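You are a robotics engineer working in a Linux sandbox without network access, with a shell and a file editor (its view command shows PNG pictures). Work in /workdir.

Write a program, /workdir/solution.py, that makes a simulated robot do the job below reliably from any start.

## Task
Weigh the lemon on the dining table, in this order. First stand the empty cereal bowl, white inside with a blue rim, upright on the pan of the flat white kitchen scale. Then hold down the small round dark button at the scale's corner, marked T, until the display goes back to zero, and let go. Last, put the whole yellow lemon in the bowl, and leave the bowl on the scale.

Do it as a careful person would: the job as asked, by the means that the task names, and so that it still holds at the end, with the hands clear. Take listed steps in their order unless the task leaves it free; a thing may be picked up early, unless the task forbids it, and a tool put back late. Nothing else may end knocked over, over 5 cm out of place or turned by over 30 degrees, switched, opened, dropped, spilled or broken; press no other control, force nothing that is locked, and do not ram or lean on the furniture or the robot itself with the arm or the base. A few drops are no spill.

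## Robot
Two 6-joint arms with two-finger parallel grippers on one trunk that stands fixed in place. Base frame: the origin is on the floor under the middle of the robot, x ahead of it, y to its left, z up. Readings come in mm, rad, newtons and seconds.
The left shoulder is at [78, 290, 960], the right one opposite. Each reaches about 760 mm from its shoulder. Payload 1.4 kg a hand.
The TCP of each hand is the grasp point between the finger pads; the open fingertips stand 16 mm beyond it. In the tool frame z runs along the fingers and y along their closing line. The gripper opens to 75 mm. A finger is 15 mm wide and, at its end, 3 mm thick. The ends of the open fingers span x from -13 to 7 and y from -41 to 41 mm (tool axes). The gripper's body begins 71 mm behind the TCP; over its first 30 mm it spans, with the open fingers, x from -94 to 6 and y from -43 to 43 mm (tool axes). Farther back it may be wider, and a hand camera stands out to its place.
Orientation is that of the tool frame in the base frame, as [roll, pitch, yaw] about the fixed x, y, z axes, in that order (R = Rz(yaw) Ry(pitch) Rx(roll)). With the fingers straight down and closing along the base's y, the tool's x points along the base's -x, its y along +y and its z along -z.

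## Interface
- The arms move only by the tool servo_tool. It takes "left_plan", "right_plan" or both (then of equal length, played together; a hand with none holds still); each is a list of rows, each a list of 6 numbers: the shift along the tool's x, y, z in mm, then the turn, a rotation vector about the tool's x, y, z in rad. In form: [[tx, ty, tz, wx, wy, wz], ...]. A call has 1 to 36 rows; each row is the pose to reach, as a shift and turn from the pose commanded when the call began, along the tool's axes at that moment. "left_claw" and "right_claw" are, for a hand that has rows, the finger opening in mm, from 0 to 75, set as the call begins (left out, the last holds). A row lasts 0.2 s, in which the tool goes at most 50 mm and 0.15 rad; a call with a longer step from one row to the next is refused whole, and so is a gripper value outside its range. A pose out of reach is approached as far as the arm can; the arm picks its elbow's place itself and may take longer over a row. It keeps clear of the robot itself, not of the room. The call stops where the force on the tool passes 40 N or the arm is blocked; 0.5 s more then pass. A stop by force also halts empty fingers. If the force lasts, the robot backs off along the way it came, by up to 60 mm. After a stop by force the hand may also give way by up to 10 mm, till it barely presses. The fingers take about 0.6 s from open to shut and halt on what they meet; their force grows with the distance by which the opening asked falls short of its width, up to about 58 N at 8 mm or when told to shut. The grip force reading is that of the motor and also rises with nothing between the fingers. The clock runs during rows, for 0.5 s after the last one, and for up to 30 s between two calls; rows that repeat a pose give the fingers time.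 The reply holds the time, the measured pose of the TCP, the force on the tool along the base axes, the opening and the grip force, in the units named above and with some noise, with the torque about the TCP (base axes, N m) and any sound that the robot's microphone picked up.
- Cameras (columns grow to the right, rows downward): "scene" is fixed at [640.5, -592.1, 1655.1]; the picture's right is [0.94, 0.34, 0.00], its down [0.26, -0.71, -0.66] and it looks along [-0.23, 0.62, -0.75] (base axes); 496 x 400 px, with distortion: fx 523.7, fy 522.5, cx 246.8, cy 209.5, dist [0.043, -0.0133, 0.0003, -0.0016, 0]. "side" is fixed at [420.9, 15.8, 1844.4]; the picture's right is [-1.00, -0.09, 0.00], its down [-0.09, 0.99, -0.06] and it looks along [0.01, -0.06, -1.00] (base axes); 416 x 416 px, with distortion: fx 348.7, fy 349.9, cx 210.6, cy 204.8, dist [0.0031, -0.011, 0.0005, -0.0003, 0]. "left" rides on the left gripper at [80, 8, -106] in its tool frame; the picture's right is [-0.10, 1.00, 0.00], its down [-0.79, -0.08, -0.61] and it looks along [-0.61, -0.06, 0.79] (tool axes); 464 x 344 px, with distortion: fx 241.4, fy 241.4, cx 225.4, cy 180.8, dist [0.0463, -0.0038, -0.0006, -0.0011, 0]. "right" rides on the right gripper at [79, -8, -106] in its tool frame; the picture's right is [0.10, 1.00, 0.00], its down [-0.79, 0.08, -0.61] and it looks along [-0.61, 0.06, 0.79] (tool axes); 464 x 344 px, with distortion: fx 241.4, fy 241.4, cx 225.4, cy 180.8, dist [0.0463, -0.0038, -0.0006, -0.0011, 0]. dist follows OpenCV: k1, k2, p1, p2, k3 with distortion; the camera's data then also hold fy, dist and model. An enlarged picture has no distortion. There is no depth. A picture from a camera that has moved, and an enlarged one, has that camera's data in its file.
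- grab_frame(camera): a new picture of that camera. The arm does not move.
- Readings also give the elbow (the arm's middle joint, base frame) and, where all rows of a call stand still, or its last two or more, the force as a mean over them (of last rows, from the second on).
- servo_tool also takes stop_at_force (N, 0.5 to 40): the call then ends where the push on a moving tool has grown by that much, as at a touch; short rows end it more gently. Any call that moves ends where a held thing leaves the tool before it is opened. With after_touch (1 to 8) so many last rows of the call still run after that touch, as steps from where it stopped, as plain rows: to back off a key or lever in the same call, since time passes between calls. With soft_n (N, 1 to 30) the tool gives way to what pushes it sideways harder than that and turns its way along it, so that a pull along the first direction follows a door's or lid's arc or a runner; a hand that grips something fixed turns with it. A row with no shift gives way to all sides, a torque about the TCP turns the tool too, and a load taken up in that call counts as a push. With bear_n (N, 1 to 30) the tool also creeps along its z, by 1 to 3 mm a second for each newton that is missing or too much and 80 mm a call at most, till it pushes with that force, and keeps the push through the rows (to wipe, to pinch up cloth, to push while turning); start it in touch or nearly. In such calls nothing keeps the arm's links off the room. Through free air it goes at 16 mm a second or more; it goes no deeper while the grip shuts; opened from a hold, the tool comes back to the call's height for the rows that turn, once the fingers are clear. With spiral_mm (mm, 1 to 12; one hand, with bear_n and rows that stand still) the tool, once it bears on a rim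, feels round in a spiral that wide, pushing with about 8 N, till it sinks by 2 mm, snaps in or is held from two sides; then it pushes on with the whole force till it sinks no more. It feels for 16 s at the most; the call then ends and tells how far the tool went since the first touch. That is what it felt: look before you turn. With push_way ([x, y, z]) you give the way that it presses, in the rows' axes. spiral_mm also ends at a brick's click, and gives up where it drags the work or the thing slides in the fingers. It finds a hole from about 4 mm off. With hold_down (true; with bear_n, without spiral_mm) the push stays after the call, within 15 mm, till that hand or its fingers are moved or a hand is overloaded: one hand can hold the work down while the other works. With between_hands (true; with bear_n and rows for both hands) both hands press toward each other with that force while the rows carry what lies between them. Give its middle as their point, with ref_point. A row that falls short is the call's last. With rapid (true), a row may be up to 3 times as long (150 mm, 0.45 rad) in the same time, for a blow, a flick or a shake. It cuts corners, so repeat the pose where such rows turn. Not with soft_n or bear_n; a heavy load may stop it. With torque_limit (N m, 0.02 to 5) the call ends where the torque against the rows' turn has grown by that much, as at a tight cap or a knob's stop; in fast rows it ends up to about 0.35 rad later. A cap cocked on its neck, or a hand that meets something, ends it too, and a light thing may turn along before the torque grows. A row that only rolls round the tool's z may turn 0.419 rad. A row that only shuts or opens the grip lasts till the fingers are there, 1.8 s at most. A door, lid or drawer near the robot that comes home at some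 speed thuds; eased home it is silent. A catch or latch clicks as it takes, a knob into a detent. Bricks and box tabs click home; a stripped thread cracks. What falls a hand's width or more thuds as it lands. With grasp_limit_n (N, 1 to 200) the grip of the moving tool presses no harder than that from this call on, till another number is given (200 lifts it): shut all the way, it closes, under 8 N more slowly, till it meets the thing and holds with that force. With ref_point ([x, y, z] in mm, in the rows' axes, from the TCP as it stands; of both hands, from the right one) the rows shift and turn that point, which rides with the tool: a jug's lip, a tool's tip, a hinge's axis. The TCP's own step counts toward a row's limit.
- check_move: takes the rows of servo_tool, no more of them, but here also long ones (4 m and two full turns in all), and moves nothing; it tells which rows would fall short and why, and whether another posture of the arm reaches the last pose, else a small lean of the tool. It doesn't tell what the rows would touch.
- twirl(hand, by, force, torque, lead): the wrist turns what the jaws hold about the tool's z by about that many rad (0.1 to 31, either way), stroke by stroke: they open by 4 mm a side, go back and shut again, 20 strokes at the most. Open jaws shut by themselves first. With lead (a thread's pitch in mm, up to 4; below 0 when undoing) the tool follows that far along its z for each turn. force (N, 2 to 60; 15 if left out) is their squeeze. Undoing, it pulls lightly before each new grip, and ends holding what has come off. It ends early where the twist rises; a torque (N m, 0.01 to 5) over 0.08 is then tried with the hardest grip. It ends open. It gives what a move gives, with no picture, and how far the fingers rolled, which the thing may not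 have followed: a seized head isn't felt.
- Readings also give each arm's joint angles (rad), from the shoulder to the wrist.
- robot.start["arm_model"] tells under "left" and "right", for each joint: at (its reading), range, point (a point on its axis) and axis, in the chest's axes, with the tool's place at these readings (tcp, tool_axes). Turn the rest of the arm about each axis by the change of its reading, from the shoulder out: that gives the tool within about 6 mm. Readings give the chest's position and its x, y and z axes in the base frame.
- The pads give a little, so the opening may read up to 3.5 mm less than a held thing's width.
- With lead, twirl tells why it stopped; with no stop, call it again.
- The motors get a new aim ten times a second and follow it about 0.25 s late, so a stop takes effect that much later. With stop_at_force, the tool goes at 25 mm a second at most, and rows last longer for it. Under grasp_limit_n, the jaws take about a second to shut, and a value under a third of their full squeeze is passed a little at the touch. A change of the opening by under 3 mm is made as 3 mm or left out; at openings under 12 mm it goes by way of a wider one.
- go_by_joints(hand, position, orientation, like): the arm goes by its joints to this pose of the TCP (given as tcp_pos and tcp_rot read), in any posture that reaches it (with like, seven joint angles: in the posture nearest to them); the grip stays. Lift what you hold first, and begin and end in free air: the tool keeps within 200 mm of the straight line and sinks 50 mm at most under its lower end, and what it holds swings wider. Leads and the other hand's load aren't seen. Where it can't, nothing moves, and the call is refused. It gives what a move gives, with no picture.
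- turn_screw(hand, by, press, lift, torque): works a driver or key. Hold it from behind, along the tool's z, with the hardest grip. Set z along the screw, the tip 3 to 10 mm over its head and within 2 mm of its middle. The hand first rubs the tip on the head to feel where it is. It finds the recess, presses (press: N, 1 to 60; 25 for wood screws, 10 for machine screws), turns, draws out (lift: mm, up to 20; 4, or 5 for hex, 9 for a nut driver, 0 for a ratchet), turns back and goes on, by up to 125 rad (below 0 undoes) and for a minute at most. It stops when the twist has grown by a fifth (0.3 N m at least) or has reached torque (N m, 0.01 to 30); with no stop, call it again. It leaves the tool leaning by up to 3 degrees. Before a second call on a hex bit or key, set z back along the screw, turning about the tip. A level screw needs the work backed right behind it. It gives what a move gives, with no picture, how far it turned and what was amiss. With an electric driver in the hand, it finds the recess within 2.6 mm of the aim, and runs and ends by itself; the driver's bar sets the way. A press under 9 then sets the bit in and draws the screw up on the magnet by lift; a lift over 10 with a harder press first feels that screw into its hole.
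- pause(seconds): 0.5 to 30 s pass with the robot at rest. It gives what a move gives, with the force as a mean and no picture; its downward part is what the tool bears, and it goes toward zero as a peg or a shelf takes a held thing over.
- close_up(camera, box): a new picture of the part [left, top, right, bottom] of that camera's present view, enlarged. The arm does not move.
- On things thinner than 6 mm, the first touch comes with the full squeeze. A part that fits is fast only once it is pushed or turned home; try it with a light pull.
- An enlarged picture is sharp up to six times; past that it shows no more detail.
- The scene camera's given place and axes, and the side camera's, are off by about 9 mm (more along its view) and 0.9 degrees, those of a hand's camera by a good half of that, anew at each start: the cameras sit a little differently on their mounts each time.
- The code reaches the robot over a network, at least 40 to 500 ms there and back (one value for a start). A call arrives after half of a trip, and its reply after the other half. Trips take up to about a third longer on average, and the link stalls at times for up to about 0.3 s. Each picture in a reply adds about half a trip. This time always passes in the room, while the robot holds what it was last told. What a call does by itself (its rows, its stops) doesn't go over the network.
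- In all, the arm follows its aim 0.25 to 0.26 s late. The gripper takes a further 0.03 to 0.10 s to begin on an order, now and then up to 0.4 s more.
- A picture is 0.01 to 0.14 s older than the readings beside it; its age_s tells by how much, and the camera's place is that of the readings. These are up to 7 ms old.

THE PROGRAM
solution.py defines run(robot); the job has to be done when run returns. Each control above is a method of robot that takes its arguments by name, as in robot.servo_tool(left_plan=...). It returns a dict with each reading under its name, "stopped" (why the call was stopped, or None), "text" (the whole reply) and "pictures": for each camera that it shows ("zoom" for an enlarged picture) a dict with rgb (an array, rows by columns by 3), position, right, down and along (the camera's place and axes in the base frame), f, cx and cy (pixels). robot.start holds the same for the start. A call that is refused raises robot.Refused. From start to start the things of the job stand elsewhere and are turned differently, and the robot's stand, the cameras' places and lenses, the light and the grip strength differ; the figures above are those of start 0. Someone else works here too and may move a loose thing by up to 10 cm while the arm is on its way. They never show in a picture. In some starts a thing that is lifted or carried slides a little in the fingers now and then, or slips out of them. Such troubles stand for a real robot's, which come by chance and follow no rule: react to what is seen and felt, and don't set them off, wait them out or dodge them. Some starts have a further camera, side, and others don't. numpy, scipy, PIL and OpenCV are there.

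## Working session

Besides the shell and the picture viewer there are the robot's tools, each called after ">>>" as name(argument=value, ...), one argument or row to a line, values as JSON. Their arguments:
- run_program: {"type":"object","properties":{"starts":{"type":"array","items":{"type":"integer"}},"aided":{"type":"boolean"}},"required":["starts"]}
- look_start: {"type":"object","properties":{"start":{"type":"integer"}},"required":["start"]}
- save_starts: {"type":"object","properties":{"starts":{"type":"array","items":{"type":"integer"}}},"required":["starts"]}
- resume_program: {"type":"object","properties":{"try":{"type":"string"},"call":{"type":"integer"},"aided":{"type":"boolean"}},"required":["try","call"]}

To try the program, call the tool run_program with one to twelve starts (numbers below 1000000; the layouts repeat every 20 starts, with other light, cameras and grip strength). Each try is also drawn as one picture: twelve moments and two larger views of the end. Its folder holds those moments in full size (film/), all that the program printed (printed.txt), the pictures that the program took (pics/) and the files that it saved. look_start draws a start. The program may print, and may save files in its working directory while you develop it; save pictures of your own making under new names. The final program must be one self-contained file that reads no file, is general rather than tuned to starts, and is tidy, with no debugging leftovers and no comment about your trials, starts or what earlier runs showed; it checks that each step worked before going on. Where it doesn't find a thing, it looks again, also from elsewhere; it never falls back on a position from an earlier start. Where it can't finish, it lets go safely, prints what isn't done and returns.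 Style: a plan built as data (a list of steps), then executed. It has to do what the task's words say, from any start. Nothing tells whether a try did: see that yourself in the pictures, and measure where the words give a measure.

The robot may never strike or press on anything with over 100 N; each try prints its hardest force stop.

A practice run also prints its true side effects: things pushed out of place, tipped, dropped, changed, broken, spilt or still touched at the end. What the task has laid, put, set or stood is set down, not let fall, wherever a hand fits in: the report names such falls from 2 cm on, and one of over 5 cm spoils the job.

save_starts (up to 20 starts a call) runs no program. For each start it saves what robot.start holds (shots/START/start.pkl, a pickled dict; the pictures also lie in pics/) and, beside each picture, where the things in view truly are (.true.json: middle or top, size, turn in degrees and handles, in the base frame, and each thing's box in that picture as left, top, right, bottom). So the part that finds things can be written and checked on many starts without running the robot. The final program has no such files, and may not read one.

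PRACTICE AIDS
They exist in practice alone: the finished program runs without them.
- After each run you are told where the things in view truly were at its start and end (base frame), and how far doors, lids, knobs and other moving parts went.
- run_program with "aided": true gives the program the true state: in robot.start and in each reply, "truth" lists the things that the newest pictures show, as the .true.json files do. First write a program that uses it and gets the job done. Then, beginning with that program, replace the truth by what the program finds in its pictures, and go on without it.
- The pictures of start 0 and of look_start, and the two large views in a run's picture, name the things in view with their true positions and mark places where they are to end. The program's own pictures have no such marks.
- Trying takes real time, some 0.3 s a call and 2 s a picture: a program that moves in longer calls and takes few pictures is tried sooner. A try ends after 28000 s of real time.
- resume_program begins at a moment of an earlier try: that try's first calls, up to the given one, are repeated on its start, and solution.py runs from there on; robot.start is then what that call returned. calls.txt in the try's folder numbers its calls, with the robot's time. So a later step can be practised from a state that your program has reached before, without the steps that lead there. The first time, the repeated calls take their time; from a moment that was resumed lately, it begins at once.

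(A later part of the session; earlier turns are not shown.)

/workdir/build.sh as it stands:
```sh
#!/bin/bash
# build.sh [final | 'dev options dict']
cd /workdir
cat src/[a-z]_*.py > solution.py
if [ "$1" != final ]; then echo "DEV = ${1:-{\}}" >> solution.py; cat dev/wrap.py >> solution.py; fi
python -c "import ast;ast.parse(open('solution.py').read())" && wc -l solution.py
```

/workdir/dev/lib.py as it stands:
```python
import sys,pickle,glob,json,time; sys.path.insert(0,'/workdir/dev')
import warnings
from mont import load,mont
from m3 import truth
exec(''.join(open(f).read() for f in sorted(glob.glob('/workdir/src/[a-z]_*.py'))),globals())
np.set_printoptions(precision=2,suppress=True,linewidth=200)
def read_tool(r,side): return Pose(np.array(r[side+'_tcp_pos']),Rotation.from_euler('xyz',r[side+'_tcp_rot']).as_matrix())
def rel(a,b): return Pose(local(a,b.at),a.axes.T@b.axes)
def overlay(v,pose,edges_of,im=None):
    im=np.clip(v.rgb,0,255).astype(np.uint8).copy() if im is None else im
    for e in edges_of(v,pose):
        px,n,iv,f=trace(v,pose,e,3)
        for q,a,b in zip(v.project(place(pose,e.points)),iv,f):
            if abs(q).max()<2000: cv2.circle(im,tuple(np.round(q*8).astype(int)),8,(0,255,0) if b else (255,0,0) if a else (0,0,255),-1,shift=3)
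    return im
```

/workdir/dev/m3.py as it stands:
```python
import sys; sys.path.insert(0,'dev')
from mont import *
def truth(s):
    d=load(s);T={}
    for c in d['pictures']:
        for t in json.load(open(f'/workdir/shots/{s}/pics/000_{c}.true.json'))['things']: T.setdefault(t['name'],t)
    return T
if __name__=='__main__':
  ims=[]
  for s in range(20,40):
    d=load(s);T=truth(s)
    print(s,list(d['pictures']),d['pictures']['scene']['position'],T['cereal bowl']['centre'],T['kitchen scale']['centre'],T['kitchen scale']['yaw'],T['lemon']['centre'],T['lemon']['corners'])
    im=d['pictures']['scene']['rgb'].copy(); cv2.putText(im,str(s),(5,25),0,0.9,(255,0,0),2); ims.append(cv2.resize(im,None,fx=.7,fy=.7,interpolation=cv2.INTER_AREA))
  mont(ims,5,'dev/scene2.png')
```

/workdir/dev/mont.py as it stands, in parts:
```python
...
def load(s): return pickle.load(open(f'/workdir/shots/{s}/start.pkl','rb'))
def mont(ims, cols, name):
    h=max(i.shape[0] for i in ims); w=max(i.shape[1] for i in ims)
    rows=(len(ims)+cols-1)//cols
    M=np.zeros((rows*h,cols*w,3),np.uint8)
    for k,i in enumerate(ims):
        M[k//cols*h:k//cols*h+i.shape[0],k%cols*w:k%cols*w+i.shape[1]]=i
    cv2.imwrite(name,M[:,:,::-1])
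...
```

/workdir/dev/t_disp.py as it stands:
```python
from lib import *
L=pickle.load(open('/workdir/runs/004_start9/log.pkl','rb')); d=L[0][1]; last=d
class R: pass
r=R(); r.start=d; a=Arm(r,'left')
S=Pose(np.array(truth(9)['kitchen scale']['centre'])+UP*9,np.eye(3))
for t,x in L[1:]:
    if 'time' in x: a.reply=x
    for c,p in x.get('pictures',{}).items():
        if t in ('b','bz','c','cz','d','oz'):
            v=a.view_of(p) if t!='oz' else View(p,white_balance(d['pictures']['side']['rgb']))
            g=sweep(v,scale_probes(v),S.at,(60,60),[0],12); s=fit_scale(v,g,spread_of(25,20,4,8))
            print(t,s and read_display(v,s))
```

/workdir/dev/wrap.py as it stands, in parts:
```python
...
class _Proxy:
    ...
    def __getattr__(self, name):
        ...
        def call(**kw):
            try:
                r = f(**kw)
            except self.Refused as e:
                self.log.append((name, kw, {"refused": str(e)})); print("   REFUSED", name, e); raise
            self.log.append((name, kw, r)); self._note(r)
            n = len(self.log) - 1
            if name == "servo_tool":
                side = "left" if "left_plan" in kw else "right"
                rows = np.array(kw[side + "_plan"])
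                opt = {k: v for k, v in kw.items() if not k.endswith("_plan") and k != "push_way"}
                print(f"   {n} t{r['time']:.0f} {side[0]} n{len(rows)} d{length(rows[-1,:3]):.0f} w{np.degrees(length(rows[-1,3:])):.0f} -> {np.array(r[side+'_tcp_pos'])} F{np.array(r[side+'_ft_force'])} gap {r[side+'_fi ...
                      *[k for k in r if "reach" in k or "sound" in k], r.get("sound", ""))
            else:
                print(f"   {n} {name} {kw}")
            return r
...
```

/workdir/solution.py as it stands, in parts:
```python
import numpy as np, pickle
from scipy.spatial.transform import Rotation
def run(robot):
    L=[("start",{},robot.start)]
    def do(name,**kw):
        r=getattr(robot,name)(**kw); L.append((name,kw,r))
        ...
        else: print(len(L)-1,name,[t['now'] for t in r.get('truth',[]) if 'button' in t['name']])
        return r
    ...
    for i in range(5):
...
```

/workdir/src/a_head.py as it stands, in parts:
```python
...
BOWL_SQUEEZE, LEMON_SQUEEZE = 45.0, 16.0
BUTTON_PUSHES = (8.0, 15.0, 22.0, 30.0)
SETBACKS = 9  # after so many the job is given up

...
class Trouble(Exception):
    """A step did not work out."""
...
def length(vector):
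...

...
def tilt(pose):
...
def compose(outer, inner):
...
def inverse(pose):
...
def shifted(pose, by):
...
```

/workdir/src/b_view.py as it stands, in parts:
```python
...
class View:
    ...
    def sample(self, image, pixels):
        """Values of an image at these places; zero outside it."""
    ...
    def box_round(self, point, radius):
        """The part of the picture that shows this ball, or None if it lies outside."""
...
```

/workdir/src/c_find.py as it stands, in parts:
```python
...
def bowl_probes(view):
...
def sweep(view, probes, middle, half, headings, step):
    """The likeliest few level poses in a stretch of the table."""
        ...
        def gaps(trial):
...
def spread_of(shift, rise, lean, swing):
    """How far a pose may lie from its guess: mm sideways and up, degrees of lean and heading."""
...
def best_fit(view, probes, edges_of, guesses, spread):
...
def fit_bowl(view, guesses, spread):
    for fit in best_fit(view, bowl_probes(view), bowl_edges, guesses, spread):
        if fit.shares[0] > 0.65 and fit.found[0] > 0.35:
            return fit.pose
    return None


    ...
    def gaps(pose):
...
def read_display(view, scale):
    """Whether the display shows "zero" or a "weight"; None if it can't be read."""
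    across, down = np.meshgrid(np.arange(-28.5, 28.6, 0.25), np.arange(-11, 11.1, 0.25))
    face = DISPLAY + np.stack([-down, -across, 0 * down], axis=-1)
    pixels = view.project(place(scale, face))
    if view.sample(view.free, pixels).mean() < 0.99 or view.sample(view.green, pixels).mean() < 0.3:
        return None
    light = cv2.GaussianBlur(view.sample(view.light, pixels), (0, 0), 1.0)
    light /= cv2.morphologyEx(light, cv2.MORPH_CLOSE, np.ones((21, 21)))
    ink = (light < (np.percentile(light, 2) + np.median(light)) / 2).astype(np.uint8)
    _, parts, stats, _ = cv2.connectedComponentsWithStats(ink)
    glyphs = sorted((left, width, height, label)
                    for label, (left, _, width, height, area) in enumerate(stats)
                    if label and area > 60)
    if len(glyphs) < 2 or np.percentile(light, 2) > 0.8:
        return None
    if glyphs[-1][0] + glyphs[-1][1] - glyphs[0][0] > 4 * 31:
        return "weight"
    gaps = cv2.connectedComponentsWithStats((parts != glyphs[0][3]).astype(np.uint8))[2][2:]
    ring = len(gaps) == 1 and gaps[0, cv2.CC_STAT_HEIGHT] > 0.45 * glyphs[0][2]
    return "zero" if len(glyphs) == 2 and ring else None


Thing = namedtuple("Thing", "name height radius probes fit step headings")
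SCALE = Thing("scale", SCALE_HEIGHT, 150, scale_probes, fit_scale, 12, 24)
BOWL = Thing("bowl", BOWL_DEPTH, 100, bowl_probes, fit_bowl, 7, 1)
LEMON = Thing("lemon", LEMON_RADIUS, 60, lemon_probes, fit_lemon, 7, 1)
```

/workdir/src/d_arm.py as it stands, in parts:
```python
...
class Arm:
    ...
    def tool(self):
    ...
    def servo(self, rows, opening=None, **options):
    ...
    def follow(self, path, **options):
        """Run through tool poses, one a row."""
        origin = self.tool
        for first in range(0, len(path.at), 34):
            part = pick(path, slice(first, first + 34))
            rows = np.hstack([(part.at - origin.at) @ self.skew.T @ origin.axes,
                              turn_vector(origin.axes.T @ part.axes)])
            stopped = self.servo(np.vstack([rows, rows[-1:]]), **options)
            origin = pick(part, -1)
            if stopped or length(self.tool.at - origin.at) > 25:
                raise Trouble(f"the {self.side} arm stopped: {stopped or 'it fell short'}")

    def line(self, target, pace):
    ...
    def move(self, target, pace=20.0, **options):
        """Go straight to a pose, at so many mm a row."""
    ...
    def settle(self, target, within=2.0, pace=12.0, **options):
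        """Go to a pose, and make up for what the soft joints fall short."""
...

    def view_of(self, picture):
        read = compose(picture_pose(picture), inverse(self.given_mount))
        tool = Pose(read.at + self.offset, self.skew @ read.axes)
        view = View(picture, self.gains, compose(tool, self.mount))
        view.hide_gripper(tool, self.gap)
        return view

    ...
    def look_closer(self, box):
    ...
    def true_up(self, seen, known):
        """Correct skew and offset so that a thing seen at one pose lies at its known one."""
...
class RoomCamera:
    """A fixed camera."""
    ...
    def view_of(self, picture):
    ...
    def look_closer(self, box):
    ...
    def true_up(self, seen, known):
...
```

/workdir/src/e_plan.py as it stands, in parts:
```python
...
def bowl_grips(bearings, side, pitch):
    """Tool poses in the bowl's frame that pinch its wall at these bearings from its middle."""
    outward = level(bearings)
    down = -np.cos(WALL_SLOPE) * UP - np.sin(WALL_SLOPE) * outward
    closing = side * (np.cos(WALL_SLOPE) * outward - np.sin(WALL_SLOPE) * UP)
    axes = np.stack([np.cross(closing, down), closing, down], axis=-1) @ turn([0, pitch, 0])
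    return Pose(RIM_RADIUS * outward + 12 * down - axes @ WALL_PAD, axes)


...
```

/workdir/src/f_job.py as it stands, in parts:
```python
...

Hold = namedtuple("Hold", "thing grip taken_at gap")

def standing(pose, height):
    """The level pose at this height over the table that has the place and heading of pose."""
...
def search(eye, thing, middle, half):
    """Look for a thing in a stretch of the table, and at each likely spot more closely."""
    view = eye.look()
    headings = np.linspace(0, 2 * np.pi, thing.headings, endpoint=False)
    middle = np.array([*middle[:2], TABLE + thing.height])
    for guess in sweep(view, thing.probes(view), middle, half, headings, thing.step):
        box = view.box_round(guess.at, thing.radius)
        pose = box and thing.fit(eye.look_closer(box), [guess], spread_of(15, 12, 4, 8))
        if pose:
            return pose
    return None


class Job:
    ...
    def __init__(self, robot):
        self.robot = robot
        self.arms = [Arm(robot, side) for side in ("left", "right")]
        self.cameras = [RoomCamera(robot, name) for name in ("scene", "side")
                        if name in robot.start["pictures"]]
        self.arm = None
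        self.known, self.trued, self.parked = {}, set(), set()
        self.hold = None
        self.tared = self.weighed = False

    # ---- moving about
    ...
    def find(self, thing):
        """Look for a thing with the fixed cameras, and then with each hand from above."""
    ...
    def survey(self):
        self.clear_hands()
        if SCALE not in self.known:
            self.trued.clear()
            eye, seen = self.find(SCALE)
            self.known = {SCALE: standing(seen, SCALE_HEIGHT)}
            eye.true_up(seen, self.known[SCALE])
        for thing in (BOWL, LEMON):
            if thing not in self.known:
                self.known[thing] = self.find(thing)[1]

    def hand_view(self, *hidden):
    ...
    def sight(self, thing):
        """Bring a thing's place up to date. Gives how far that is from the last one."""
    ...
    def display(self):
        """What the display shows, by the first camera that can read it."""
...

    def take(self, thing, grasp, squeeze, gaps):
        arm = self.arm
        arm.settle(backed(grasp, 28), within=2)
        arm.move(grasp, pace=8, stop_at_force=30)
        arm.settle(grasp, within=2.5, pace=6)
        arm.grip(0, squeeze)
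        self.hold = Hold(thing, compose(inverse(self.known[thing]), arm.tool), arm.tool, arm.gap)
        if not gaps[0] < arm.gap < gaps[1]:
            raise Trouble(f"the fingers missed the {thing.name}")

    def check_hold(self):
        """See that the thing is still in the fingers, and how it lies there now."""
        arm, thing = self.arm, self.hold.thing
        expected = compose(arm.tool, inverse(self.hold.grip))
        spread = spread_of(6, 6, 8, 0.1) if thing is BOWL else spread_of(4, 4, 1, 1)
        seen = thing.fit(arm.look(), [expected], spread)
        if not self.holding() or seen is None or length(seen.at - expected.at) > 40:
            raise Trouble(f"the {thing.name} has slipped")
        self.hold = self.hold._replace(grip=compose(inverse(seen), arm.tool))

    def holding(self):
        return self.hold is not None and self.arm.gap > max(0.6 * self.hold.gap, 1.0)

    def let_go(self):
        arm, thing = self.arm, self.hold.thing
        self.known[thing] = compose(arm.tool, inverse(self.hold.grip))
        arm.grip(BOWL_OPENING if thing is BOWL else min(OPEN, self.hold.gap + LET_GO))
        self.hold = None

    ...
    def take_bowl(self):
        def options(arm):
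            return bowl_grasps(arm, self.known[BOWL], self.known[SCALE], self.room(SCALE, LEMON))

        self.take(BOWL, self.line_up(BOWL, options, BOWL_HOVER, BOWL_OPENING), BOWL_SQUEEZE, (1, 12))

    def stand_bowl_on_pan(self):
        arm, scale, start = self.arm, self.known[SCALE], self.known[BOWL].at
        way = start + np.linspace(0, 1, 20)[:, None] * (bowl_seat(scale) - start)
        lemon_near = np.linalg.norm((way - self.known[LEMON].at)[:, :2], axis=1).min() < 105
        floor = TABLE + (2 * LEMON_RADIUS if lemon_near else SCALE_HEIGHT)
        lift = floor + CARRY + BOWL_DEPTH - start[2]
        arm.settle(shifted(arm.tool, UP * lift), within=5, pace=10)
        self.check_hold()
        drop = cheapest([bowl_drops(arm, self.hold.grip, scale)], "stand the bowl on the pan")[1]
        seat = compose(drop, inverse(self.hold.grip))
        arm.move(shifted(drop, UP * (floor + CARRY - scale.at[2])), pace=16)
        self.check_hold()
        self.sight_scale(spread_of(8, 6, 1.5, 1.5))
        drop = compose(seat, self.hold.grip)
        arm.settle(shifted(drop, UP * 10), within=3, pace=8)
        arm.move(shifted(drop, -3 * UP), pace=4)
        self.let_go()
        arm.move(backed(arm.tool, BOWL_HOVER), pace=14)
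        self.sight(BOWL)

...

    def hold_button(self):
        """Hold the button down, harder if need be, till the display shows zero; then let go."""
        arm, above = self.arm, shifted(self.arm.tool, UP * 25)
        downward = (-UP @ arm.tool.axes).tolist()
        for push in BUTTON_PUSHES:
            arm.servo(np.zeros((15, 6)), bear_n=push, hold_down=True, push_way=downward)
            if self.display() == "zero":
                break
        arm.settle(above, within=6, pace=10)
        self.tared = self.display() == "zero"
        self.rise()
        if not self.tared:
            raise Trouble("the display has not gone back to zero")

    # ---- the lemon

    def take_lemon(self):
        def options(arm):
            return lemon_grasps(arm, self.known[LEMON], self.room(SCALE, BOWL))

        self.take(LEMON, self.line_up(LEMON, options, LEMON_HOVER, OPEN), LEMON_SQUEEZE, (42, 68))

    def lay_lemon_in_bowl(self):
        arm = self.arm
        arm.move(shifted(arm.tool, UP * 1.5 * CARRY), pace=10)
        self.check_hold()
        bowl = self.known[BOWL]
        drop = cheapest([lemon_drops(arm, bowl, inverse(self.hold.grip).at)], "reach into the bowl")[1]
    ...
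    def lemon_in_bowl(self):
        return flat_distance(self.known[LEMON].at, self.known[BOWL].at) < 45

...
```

View /workdir/dev/show.png

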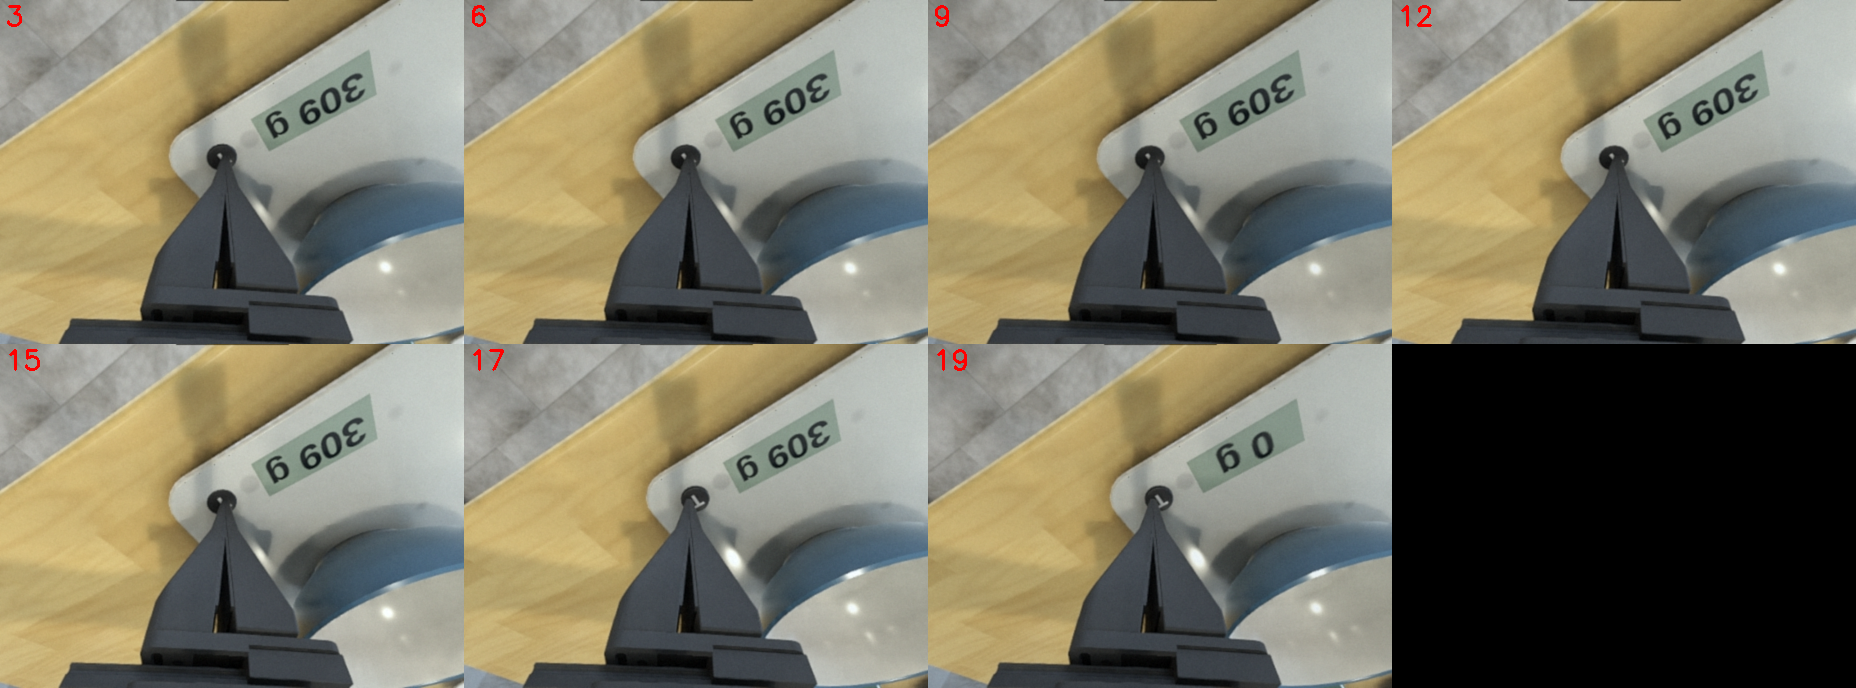

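```bash
cd /workdir/dev; cat > t1.py <<'EOF'
from lib import *
L=pickle.load(open('/workdir/runs/005_start1/log.pkl','rb')); d=L[0][2]
cam=RoomCamera(type('R',(),{'start':d}),'scene')
print(cam.gains)
v=cam.view_of(L[32][2]['pictures']['scene'])
g=sweep(v,bowl_probes(v),TABLE_MIDDLE+UP*59,TABLE_HALF,[0],7); print([x.at for x in g])
z=cam.view_of(L[33][2]['pictures']['zoom'])
ims=[]
for f in best_fit(z,bowl_probes(z),bowl_edges,g[:1],spread_of(15,12,4,8)):
    print(f.pose.at,np.degrees(tilt(f.pose)),f.shares,f.found); ims.append(overlay(z,f.pose,bowl_edges))
for m in (z.white,z.blue): ims.append(cv2.cvtColor((m*255).astype(np.uint8),cv2.COLOR_GRAY2RGB))
mont(ims,2,'show.png')
EOF
python t1.py
```

```text
[0.95 1.   1.05]
[array([585.,   7., 809.]), array([ 361., -217.,  809.]), array([522., -21., 809.])]
[581.58   0.75 813.58] 0.8480253179965271 [np.float64(0.4222222222222222)] [np.float64(0.4222222222222222)]
[581.55   0.94 813.41] 0.8460765988621418 [np.float64(0.4)] [np.float64(0.4)]
```

View /workdir/dev/show.png

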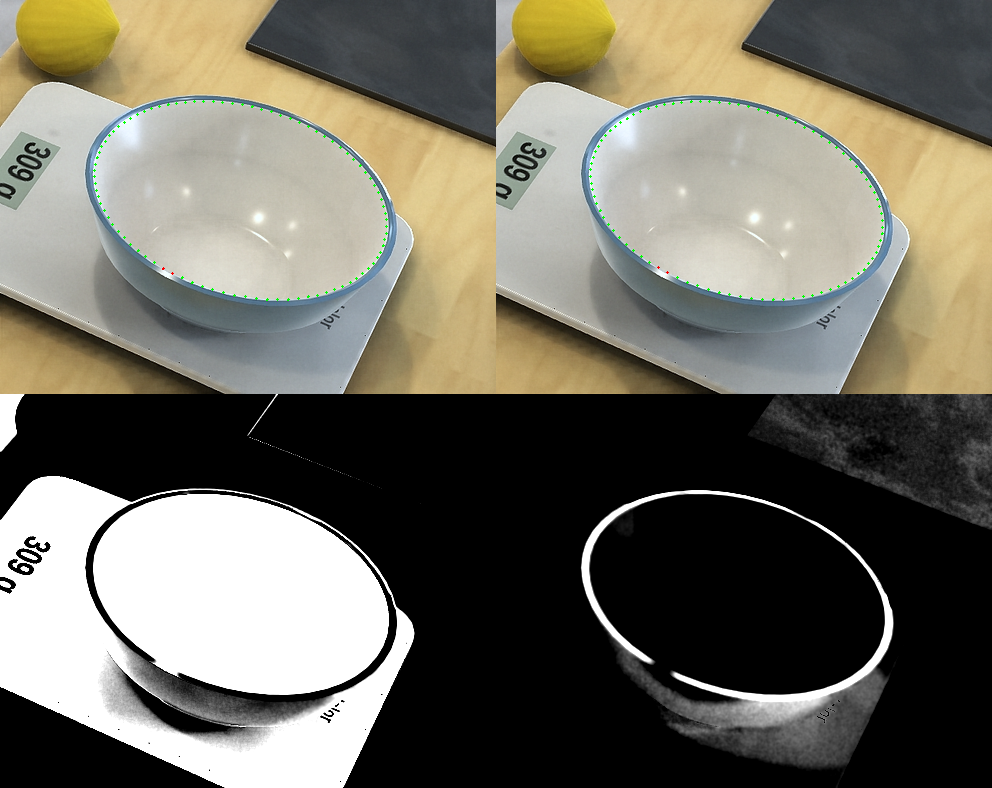

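```bash
cd /workdir; python - <<'EOF'
def sub(p,a,b,n=1):
    s=open(p).read(); assert s.count(a)>=1,(p,a); open(p,'w').write(s.replace(a,b))
A,C,D,E,F=[f'src/{x}.py' for x in('a_head','c_find','d_arm','e_plan','f_job')]
sub(A,"BUTTON_PUSHES = (8.0, 15.0, 22.0, 30.0)\n","BUTTON_PUSHES = (8.0, 14.0, 21.0, 29.0)\nGIVE = 3.3  # mm by which the soft joints give to a newton\n")
sub(D,'''            if stopped or length(self.tool.at - origin.at) > 25:
                raise Trouble(f"the {self.side} arm stopped: {stopped or 'it fell short'}")
''','''            if stopped:
                raise Trouble(f"the {self.side} arm stopped: {stopped}")
            if "out of reach" in self.reply["text"] and length(self.tool.at - origin.at) > 12:
                raise Trouble(f"a place is out of the {self.side} arm's reach")
''')
sub(E,"RIM_RADIUS * outward + 12 * down","RIM_RADIUS * outward + 14 * down")
sub(C,'''    for fit in best_fit(view, bowl_probes(view), bowl_edges, guesses, spread):
        if fit.shares[0] > 0.65 and fit.found[0] > 0.35:
            return fit.pose
    return None
''','''    """The bowl's pose near one of the guesses; failing that, it may stand askew on something."""
    for allowance in (spread, np.maximum(spread, spread_of(15, 15, 12, 1))):
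        for fit in best_fit(view, bowl_probes(view), bowl_edges, guesses, allowance):
            if fit.shares[0] > 0.65 and fit.found[0] > 0.35:
                return fit.pose
    return None
''')
sub(C,'''    if view.sample(view.free, pixels).mean() < 0.99 or view.sample(view.green, pixels).mean() < 0.3:
        return None
    light = cv2.GaussianBlur(view.sample(view.light, pixels), (0, 0), 1.0)
''','''    free, light = view.sample(view.free, pixels) > 0.99, view.sample(view.light, pixels)
    if free.mean() < 0.97 or view.sample(view.green, pixels).mean() < 0.3:
        return None
    light = cv2.GaussianBlur(np.where(free, light, np.median(light)), (0, 0), 1.0)
''')
sub(F,'''        box = view.box_round(guess.at, thing.radius)
        pose = box and thing.fit(eye.look_closer(box), [guess], spread_of(15, 12, 4, 8))
''','''        box, sight = view.box_round(guess.at, thing.radius), view.camera.at - guess.at
        on_scale = shifted(guess, sight * SCALE_HEIGHT / sight[2])
        pose = box and thing.fit(eye.look_closer(box), [guess, on_scale], spread_of(15, 12, 4, 8))
''')
sub(F,'''            eye, seen = self.find(SCALE)
            self.known = {SCALE: standing(seen, SCALE_HEIGHT)}
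            eye.true_up(seen, self.known[SCALE])
''','''            eye, seen = self.find(SCALE)
            self.known = {SCALE: standing(seen, SCALE_HEIGHT)}
            for camera in self.cameras:
                sighted = seen if camera is eye else search(camera, SCALE, seen.at, (60, 60))
                if sighted:
                    camera.true_up(sighted, self.known[SCALE])
''')
sub(F,'''        if not self.holding() or seen is None or length(seen.at - expected.at) > 40:
            raise Trouble(f"the {thing.name} has slipped")
        self.hold = self.hold._replace(grip=compose(inverse(seen), arm.tool))

    def holding(self):
        return self.hold is not None and self.arm.gap > max(0.6 * self.hold.gap, 1.0)
''','''        if not self.holding():
            raise Trouble(f"the {thing.name} has slipped out")
        if seen and length(seen.at - expected.at) < 35:
            self.hold = self.hold._replace(grip=compose(inverse(seen), arm.tool))

    def holding(self):
        least, most = self.hold.thing.widths
        return least < self.arm.gap < most
''')
sub(F,'''    def take(self, thing, grasp, squeeze, gaps):''','''    def take(self, thing, grasp, squeeze):''')
sub(F,'''arm.tool), arm.tool, arm.gap)
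        if not gaps[0] < arm.gap < gaps[1]:''','''arm.tool), arm.tool)
        if not self.holding():''')
sub(F,'"thing grip taken_at gap"','"thing grip taken_at"')
sub(F,", BOWL_SQUEEZE, (1, 12))",", BOWL_SQUEEZE)")
sub(F,", LEMON_SQUEEZE, (42, 68))",", LEMON_SQUEEZE)")
sub(F,"min(OPEN, self.hold.gap + LET_GO)","min(OPEN, max(arm.gap, 2 * LEMON_RADIUS) + LET_GO)")
sub(C,'"name height radius probes fit step headings")','"name height radius probes fit step headings widths")')
sub(C,"fit_scale, 12, 24)","fit_scale, 12, 24, None)")
sub(C,"fit_bowl, 7, 1)","fit_bowl, 7, 1, (1, 13))")
sub(C,"fit_lemon, 7, 1)","fit_lemon, 7, 1, (35, 68))")
sub(F,"        arm.move(shifted(drop, -3 * UP), pace=4)\n","        arm.settle(shifted(drop, -4 * UP), within=1.5, pace=4)\n")
s=open(F).read()
i=s.index("    def hold_button"); j=s.index("    # ---- the lemon")
s=s[:i]+'''    def hold_button(self):
        """Push till the button clicks, hold it down while watching the display, and let go.

        The scale may wait for the finger to leave before it shows the zero, so the hold has a
        time limit, and only what the display shows afterwards counts.
        """
        arm, above = self.arm, shifted(self.arm.tool, UP * 25)
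        downward = (-UP @ arm.skew.T @ arm.tool.axes).tolist()
        for push in BUTTON_PUSHES[min(self.presses, 2):]:
            stopped = arm.servo(np.zeros((15, 6)), bear_n=push, hold_down=True, push_way=downward)
            if stopped or "click" in arm.reply.get("heard", ""):
                break
        self.presses += 1
        for _ in range(2):
            arm.pause(2)
            if self.display() == "zero":
                break
        arm.move(shifted(above, UP * GIVE * push))
        arm.settle(above, within=8)
        for _ in range(2):
            arm.pause(1.5)
            self.tared = self.display() == "zero"
            if self.tared:
                return
        raise Trouble("the display has not gone back to zero")

'''+s[j:]
s=s.replace("        self.tared = self.weighed = False\n","        self.presses, self.tared = 0, False\n")
s=s.replace("self.known[BOWL].at) < 45","self.known[BOWL].at) < 55")
open(F,'w').write(s)
sub(D,'''    def view_of(self, picture):
        read =''','''    def pause(self, seconds):
        self.reply = self.robot.pause(seconds=seconds)

    def view_of(self, picture):
        read =''')
sub('dev/wrap.py','''*[k for k in r if "reach" in k or "sound" in k], r.get("sound", ""))''','''*[k for k in r if "reach" in k], r.get("heard", ""))''')
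EOF
cd dev; python t_disp.py; cd ..; ./build.sh
```

```text
b None
bz None
c zero
cz zero
d zero
oz zero
1434 solution.py
```

>>> run_program(
  starts=[0,3,5,11],
  aided=true,
)

```text
start 0: the program ran to its end; ended at 499 s after 304 calls; force stops 0; side effects: none; picture: runs/009_start0/film.png
truly, at the start (base frame, mm): cereal bowl middle [533.0, -182.0, 781.0], turned 87.0 degrees; kitchen scale pan top [618.0, 60.0, 768.0], turned -90.0 degrees; kitchen scale tare button middle [514.0, 5.0, 769.0], slid to -0.0 (shut 0.0, open 2.0); lemon middle [515.0, 315.0, 777.0]; kitchen scale middle [600.0, 60.0, 759.0], turned -90.0 degrees
truly, at the end (base frame, mm): cereal bowl middle [623.0, 59.0, 799.0], turned 94.0 degrees; kitchen scale pan top [618.0, 60.0, 768.0], turned -90.0 degrees; kitchen scale tare button middle [514.0, 5.0, 769.0], slid to -0.0 (shut 0.0, open 2.0); lemon middle [501.0, 335.0, 777.0]; slate mat middle [707.0, 426.0, 753.0], turned 178.0 degrees; kitchen scale middle [600.0, 60.0, 759.0], turned -90.0 degrees; sponge middle [890.0, 278.0, 766.0]; juice glass middle [876.0, 168.0, 793.0], turned 180.0 degrees
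truly, parts that move: kitchen scale tare button slides from 0 (shut) to 2 (open) mm: -0 at the start, -0 to 2 on the way, -0 at the end; nut cracker lever turns from -65 (shut) to 6 (open) degrees: -65 at the start, -65 to -65 on the way, -65 at the end
09.3 894.1] F[-1.2 -0.1  0.3] gap 74.9 {'left_claw': 75.0}  
   281 t461 l n2 d7 w1 -> [502.  302.4 890. ] F[-7.  -0.6 -1.4] gap 74.9   
   282 t462 l n2 d2 w0 -> [504.  303.2 889.8] F[1.1 0.3 0.6] gap 74.9   
   283 grab_frame {'camera': 'left'}
 seek: lemon [491.6 337.4 790.5] tilt 0.0 err [-4.6 -2.6 13.5]
   284 t464 l n2 d21 w2 -> [492.  319.9 877.7] F[10.4  1.4 -0.4] gap 74.9 {'left_claw': 75.0}  
   285 t465 l n2 d5 w2 -> [495.  321.9 883.8] F[6.2 0.3 0. ] gap 74.9   
   286 t466 l n2 d2 w0 -> [495.1 323.3 883.6] F[4.3 0.1 0.7] gap 74.9   
   287 grab_frame {'camera': 'left'}
 seek: lemon [492.  342.7 785.4] tilt 0.0 err [-4.2  2.8  8.4]
   288 t468 l n6 d58 w0 -> [497.4 326.4 835.6] F[ 0.  -0.7  0.9] gap 74.9   
   289 t470 l n2 d10 w1 -> [492.8 327.3 823.6] F[-9.3 -2.1 -0.1] gap 74.9   
   290 grab_frame {'camera': 'left'}
 seek: lemon [491.1 342.8 780. ] tilt 0.0 err [-5.1  2.8  3. ]
   291 t471 l n2 d9 w0 -> [494.9 327.8 816.3] F[-5.7 -1.9  1.9] gap 74.9   
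   292 t473 l n2 d2 w0 -> [493.2 327.  812.4] F[0.9 0.1 0.5] gap 74.9   
   293 t474 l n2 d2 w0 -> [492.4 327.1 812.7] F[-3.6 -0.9  0.4] gap 74.9   
   294 t476 l n5 d26 w0 -> [496.7 327.7 791.9] F[-0.2 -0.3  2.3] gap 74.9 {'stop_at_force': 30}  
   295 t477 l n3 d6 w1 -> [494.4 327.6 785.4] F[-1.4 -1.1  0.6] gap 74.9   
   296 t481 l n7 d0 w0 -> [493.6 328.  783.8] F[ 0.  -0.4  0.8] gap 49.7 {'grasp_limit_n': 16.0, 'left_claw': 0.0}  
== lay_lemon_in_bowl
   297 t482 l n4 d27 w0 -> [486.3 326.9 794.8] F[ 0.1 -0.5 -3.3] gap 49.7   
   298 grab_frame {'camera': 'left'}
 check_hold: in tool [-4.3  1.   3.9] [482.7 343.  787.3] tilt 2.1err [-5.5  3.   0.3]
   299 t486 l n13 d189 w0 -> [571.4 211.7 880.2] F[-12.    1.1  -2.5] gap 49.7   left hand out of reach, approached as far as the arm can 
Setback in 'put the lemon in the bowl': a place is out of the left arm's reach
Job.recover
   300 t487 l n2 d0 w0 -> [572.6 211.6 876.4] F[-9.   1.7 -3.3] gap 49.7   
   301 t490 l n9 d141 w6 -> [469.4 328.2 880.5] F[7.7 1.7 0. ] gap 49.7   
   302 t495 l n14 d100 w7 -> [495.2 331.2 795.1] F[-0.5  0.4  1.3] gap 49.7 {'stop_at_force': 20}  
   303 t497 l n7 d0 w0 -> [495.4 330.7 794.9] F[ 1.7 -0.6  1. ] gap 66.8 {'grasp_limit_n': 200, 'left_claw': 66.4}  
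   304 t499 l n6 d94 w0 -> [490.6 329.7 877.2] F[ 0.1  0.  -1.2] gap 66.8   
Not done: find the scale, the bowl and the lemon; stand the bowl on the scale; hold T till the display shows zero; put the lemon in the bowl; take the hands away
cpu 12.0 calls 305

start 3: the program ran to its end; ended at 141 s after 92 calls; force stops 0; side effects: none; picture: runs/009_start3/film.png
truly, at the start (base frame, mm): cereal bowl middle [536.0, -165.0, 781.0], turned -43.0 degrees; kitchen scale pan top [618.0, 110.0, 768.0], turned -90.0 degrees; kitchen scale tare button middle [514.0, 55.0, 769.0], slid to -0.0 (shut 0.0, open 2.0); lemon middle [547.0, 274.0, 777.0]; kitchen scale middle [600.0, 110.0, 759.0], turned -90.0 degrees
truly, at the end (base frame, mm): cereal bowl middle [623.0, 108.0, 799.0], turned -36.0 degrees; kitchen scale pan top [618.0, 110.0, 768.0], turned -90.0 degrees; kitchen scale tare button middle [514.0, 55.0, 769.0], slid to -0.0 (shut 0.0, open 2.0); lemon middle [632.0, 109.0, 802.0]; kitchen scale middle [600.0, 110.0, 759.0], turned -90.0 degrees
truly, parts that move: kitchen scale tare button slides from 0 (shut) to 2 (open) mm: -0 at the start, -0 to 2 on the way, -0 at the end; nut cracker lever turns from -65 (shut) to 6 (open) degrees: -65 at the start, -65 to -65 on the way, -65 at the end
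 {'left_claw': 75.0}  
   66 t100 l n4 d26 w0 -> [553.4 270.5 863.8] F[2.9 0.4 1. ] gap 74.9   
   67 t101 l n2 d2 w0 -> [554.  270.4 861.4] F[-2.5 -0.9  1.9] gap 74.9   
   68 grab_frame {'camera': 'left'}
 seek: lemon [556.7 275.6 774.6] tilt 0.0 err [-3.   2.6 -2.4]
   69 t104 l n6 d52 w0 -> [552.  271.  809.4] F[0.6 0.5 2.2] gap 74.9   
   70 grab_frame {'camera': 'left'}
 seek: lemon [556.  275.5 773.5] tilt 0.0 err [-3.7  2.5 -3.5]
   71 t105 l n2 d7 w0 -> [549.2 272.  802.2] F[-0.4  0.1  1.7] gap 74.9   
   72 t107 l n5 d28 w0 -> [549.8 272.3 774.6] F[-0.1 -1.2  2.1] gap 74.9 {'stop_at_force': 30}  
   73 t108 l n2 d0 w0 -> [545.6 271.7 767.7] F[ 1.2 -0.6 -0.3] gap 74.9   
   74 t109 l n3 d8 w1 -> [549.7 271.8 773.1] F[-4.2 -0.5 -0.1] gap 74.9   
   75 t113 l n7 d0 w0 -> [549.2 272.4 771.5] F[2.9 0.3 0.4] gap 48.6 {'grasp_limit_n': 16.0, 'left_claw': 0.0}  
== lay_lemon_in_bowl
   76 t115 l n4 d27 w0 -> [546.4 271.9 787.2] F[ 1.  -0.1 -2.7] gap 48.6   
   77 grab_frame {'camera': 'left'}
 check_hold: in tool [-3.9  1.5  0.9] [551.2 274.8 788.4] tilt 1.2err [-4.5  3.7 -3.6]
   78 t117 l n8 d99 w0 -> [568.9 228.8 887.6] F[-7.2 -0.2 -1.6] gap 48.6   
   79 t123 l n27 d133 w119 -> [619.1 110.4 856.3] F[-9.6  4.6 -3.3] gap 48.6   
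   80 t124 l n3 d16 w2 -> [621.4 107.6 869.4] F[ 6.3 -1.2 -1.8] gap 48.6   
   81 grab_frame {'camera': 'left'}
 check_hold: in tool [-5.3 -0.1  1.1] [632.9 105.3 873.5] tilt 34.3err [ 0.6 -6.1  1.5]
   82 grab_frame {'camera': 'left'}
 seek: bowl [631.9 101.9 832.1] tilt 2.3 err [-2.3 -4.5  5.1]
   83 t126 l n4 d31 w1 -> [623.7 102.4 848.6] F[ 5.8 -1.7 -0.1] gap 48.6   
   84 t127 l n2 d11 w1 -> [620.8 104.7 840.5] F[12.4 -4.6 -0.7] gap 48.6   
   85 t130 l n8 d37 w0 -> [623.  102.5 814.3] F[-0.4 -0.2  0.8] gap 48.6   
   86 t131 l n3 d11 w1 -> [620.4 103.8 802.8] F[ 3.1 -1.5  0.3] gap 48.6   
   87 t133 l n7 d0 w0 -> [621.  104.  802.7] F[-5.9  1.2  1. ] gap 66.6 {'grasp_limit_n': 200, 'left_claw': 66.4}  
   88 t135 l n7 d71 w0 -> [620.2 104.2 857.5] F[ 1.1  0.5 -1.8] gap 66.6   
   89 grab_frame {'camera': 'left'}
 seek: bowl [631.6 102.9 831.8] tilt 2.4 err [-2.7 -3.5  4.8]
   90 grab_frame {'camera': 'left'}
 seek: lemon [645.5 101.3 801.9] tilt 35.1 err [ 2.2 -6.  -0.1]
== clear_hands
   91 t137 l n3 d31 w0 -> [608.8 109.3 890.1] F[ 6.6 -2.5  0.4] gap 66.6   
   92 t141 l n17 d412 w40 -> [282.4 351.5 968.9] F[3.7 0.2 1.4] gap 74.6 {'left_claw': 75.0}  
Done: the lemon is in the bowl, on the tared scale.
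cpu 4.6 calls 93

start 5: the program ran to its end; ended at 141 s after 99 calls; force stops 0; side effects: none; picture: runs/009_start5/film.png
truly, at the start (base frame, mm): cereal bowl middle [591.0, -145.0, 781.0], turned -64.0 degrees; kitchen scale pan top [618.0, 110.0, 768.0], turned -90.0 degrees; kitchen scale tare button middle [514.0, 55.0, 769.0], slid to -0.0 (shut 0.0, open 2.0); lemon middle [484.0, 315.0, 777.0]; kitchen scale middle [600.0, 110.0, 759.0], turned -90.0 degrees
truly, at the end (base frame, mm): cereal bowl middle [624.0, 130.0, 799.0], turned -49.0 degrees; kitchen scale pan top [608.0, 103.0, 768.0], turned -90.0 degrees; kitchen scale tare button middle [505.0, 47.0, 769.0], slid to -0.0 (shut 0.0, open 2.0); lemon middle [484.0, 315.0, 777.0]; kitchen scale middle [590.0, 102.0, 759.0], turned -90.0 degrees; juice glass middle [876.0, 218.0, 793.0], turned 180.0 degrees
truly, parts that move: kitchen scale tare button slides from 0 (shut) to 2 (open) mm: -0 at the start, -0 to 2 on the way, -0 at the end
p 0.0   
   87 t126 r n4 d33 w1 -> [526.8  70.1 863.9] F[-4.7 -3.2 -3.5] gap 0.0   
   88 t127 r n4 d31 w1 -> [526.8  70.  863.9] F[-5.4 -3.3 -2.6] gap 0.0   
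   89 t129 r n5 d31 w1 -> [526.5  70.3 863.6] F[-4.9 -1.1 -2.4] gap 0.0  stopped in row 5 (right hand): the arm was blocked; the commanded pose is now the measured one 
Setback in 'hold T till the display shows zero': the right arm stopped: stopped in row 5 (right hand): the arm was blocked; the commanded pose is now the measured one
Job.recover
   90 t130 r n3 d29 w0 -> [520.4  65.2 880. ] F[-0.3  0.7 -2.1] gap 0.0   
== aim_at_button
   91 t132 r n3 d13 w1 -> [522.5  66.2 903.6] F[6.7 5.1 5.3] gap 0.0 {'right_claw': 0.0}  right hand out of reach, approached as far as the arm can 
Setback in 'hold T till the display shows zero': a place is out of the right arm's reach
Job.recover
== aim_at_button
   92 t133 r n3 d16 w1 -> [522.   65.6 899. ] F[7.4 5.7 6. ] gap 0.0 {'right_claw': 0.0}  right hand out of reach, approached as far as the arm can 
   93 t134 r n7 d62 w0 -> [521.4  65.6 893.3] F[4.6 3.7 3. ] gap 0.0   right hand out of reach, approached as far as the arm can 
Setback in 'hold T till the display shows zero': a place is out of the right arm's reach
Job.recover
== aim_at_button
   94 t136 r n3 d9 w0 -> [518.5  62.7 881.3] F[-6.4 -4.5 -6.1] gap 0.0 {'right_claw': 0.0}  right hand out of reach, approached as far as the arm can 
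   95 t136 r n5 d44 w2 -> [517.7  62.4 870.5] F[-4.7 -3.3 -5. ] gap 0.0   right hand out of reach, approached as far as the arm can 
Setback in 'hold T till the display shows zero': a place is out of the right arm's reach
Job.recover
   96 t138 r n3 d21 w0 -> [514.3  60.3 894.3] F[ 1.2  0.9 -0.8] gap 0.0   
== aim_at_button
   97 t139 r n2 d4 w2 -> [514.2  60.2 896.5] F[-5.9 -2.9 -4.7] gap 0.0 {'right_claw': 0.0}  right hand out of reach, approached as far as the arm can 
   98 t140 r n6 d59 w2 -> [517.4  61.5 905.6] F[5.4 3.9 5.6] gap 0.0   right hand out of reach, approached as far as the arm can 
Setback in 'hold T till the display shows zero': a place is out of the right arm's reach
Job.recover
== aim_at_button
   99 t141 r n3 d15 w1 -> [520.6  65.5 902.6] F[6.8 4.7 6.5] gap 0.0 {'right_claw': 0.0}  right hand out of reach, approached as far as the arm can 
Setback in 'hold T till the display shows zero': a place is out of the right arm's reach
Job.recover
Not done: hold T till the display shows zero; put the lemon in the bowl; take the hands away
cpu 7.7 calls 100

start 11: the program ran to its end; ended at 497 s after 319 calls; force stops 0; side effects: none; picture: runs/009_start11/film.png
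truly, at the start (base frame, mm): cereal bowl middle [647.0, -144.0, 781.0], turned -153.0 degrees; kitchen scale pan top [618.0, 60.0, 768.0], turned -90.0 degrees; kitchen scale tare button middle [514.0, 5.0, 769.0], slid to -0.0 (shut 0.0, open 2.0); lemon middle [622.0, 189.0, 777.0]; kitchen scale middle [600.0, 60.0, 759.0], turned -90.0 degrees
truly, at the end (base frame, mm): cereal bowl middle [628.0, 64.0, 799.0], turned -123.0 degrees; kitchen scale pan top [619.0, 60.0, 768.0], turned -90.0 degrees; kitchen scale tare button middle [515.0, 4.0, 769.0], slid to -0.0 (shut 0.0, open 2.0); lemon middle [622.0, 189.0, 777.0]; kitchen scale middle [601.0, 60.0, 759.0], turned -90.0 degrees; juice glass middle [876.0, 168.0, 793.0], turned 180.0 degrees
truly, parts that move: kitchen scale tare button slides from 0 (shut) to 2 (open) mm: -0 at the start, -0 to 2 on the way, -0 at the end
 -2.8  3. ] mount [ 4.2 -4.8 -2.1] True
   293 t458 l n5 d27 w1 -> [512.2   4.4 809.4] F[-0.2  0.6  1.4] gap 0.0   
   294 t459 l n3 d12 w1 -> [508.1   7.  795.6] F[-2.8  2.3  1.8] gap 0.0   
   295 t461 l n2 d3 w0 -> [509.4   8.3 794. ] F[-3.7  3.7 -0.5] gap 0.0   
   296 grab_frame {'camera': 'left'}
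 seek: scale [597.1  57.9 768.1] tilt 0.1 err [ 0.3 -0.4  0.1]
 true_up: left skew [-0.7  1.5 -3. ] offset [ 0.5 -2.6  3. ] mount [ 4.2 -4.8 -2.1] True
   297 t463 l n3 d7 w0 -> [509.3   7.7 789.4] F[-2.   3.   0.5] gap 0.0   
   298 t465 l n2 d2 w0 -> [512.    6.8 789. ] F[-1.7  1.7  0.8] gap 0.0   
   299 t466 l n2 d2 w0 -> [511.7   5.7 787.9] F[ 2.5 -2.   2.9] gap 0.0   
== hold_button
   300 t470 l n15 d0 w0 -> [512.2   6.6 783. ] F[-8.3  4.1 19.2] gap 0.0 {'bear_n': 21.0, 'hold_down': True}  click
   301 pause {'seconds': 2}
   302 grab_frame {'camera': 'left'}
 seek: scale [597.7  59.5 764.5] tilt 0.1 err [ 1.   1.1 -3.5]
   303 grab_frame {'camera': 'scene'}
   304 close_up {'camera': 'scene', 'box': [199, 189, 328, 318]}
 seek: scale [595.8  58.6 767.7] tilt 1.1 err [-1.   0.3 -0.3]
 display: weight
   305 pause {'seconds': 2}
   306 grab_frame {'camera': 'left'}
 seek: scale [597.5  59.6 763.9] tilt 0.2 err [ 0.7  1.2 -4.1]
   307 grab_frame {'camera': 'scene'}
   308 close_up {'camera': 'scene', 'box': [199, 189, 328, 318]}
 seek: scale [596.   58.5 768. ] tilt 1.2 err [-0.8  0.2  0. ]
 display: weight
   309 t483 l n6 d100 w2 -> [506.   11.5 801.5] F[-0.3 -0.4 -2.6] gap 0.0   
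   310 t485 l n3 d14 w3 -> [515.1   4.9 819.3] F[ 2.7 -1.7 -1.3] gap 0.0   
   311 pause {'seconds': 1.5}
   312 grab_frame {'camera': 'left'}
 seek: scale [596.   57.6 768.1] tilt 0.1 err [-0.8 -0.7  0.1]
   313 grab_frame {'camera': 'scene'}
   314 close_up {'camera': 'scene', 'box': [199, 189, 328, 318]}
 seek: scale [595.7  58.9 767.2] tilt 1.1 err [-1.1  0.6 -0.8]
 display: weight
   315 pause {'seconds': 1.5}
   316 grab_frame {'camera': 'left'}
 seek: scale [596.   57.7 768.1] tilt 0.2 err [-0.8 -0.6  0.1]
   317 grab_frame {'camera': 'scene'}
   318 close_up {'camera': 'scene', 'box': [199, 189, 328, 318]}
 seek: scale [595.5  58.9 767. ] tilt 1.1 err [-1.3  0.6 -1. ]
 display: weight
Setback in 'hold T till the display shows zero': the display has not gone back to zero
Job.recover
   319 t496 l n5 d63 w0 -> [505.4  12.8 877.8] F[ 1.2 -0.6 -0.7] gap 0.0   
Not done: hold T till the display shows zero; put the lemon in the bowl; take the hands away
cpu 17.8 calls 320
```

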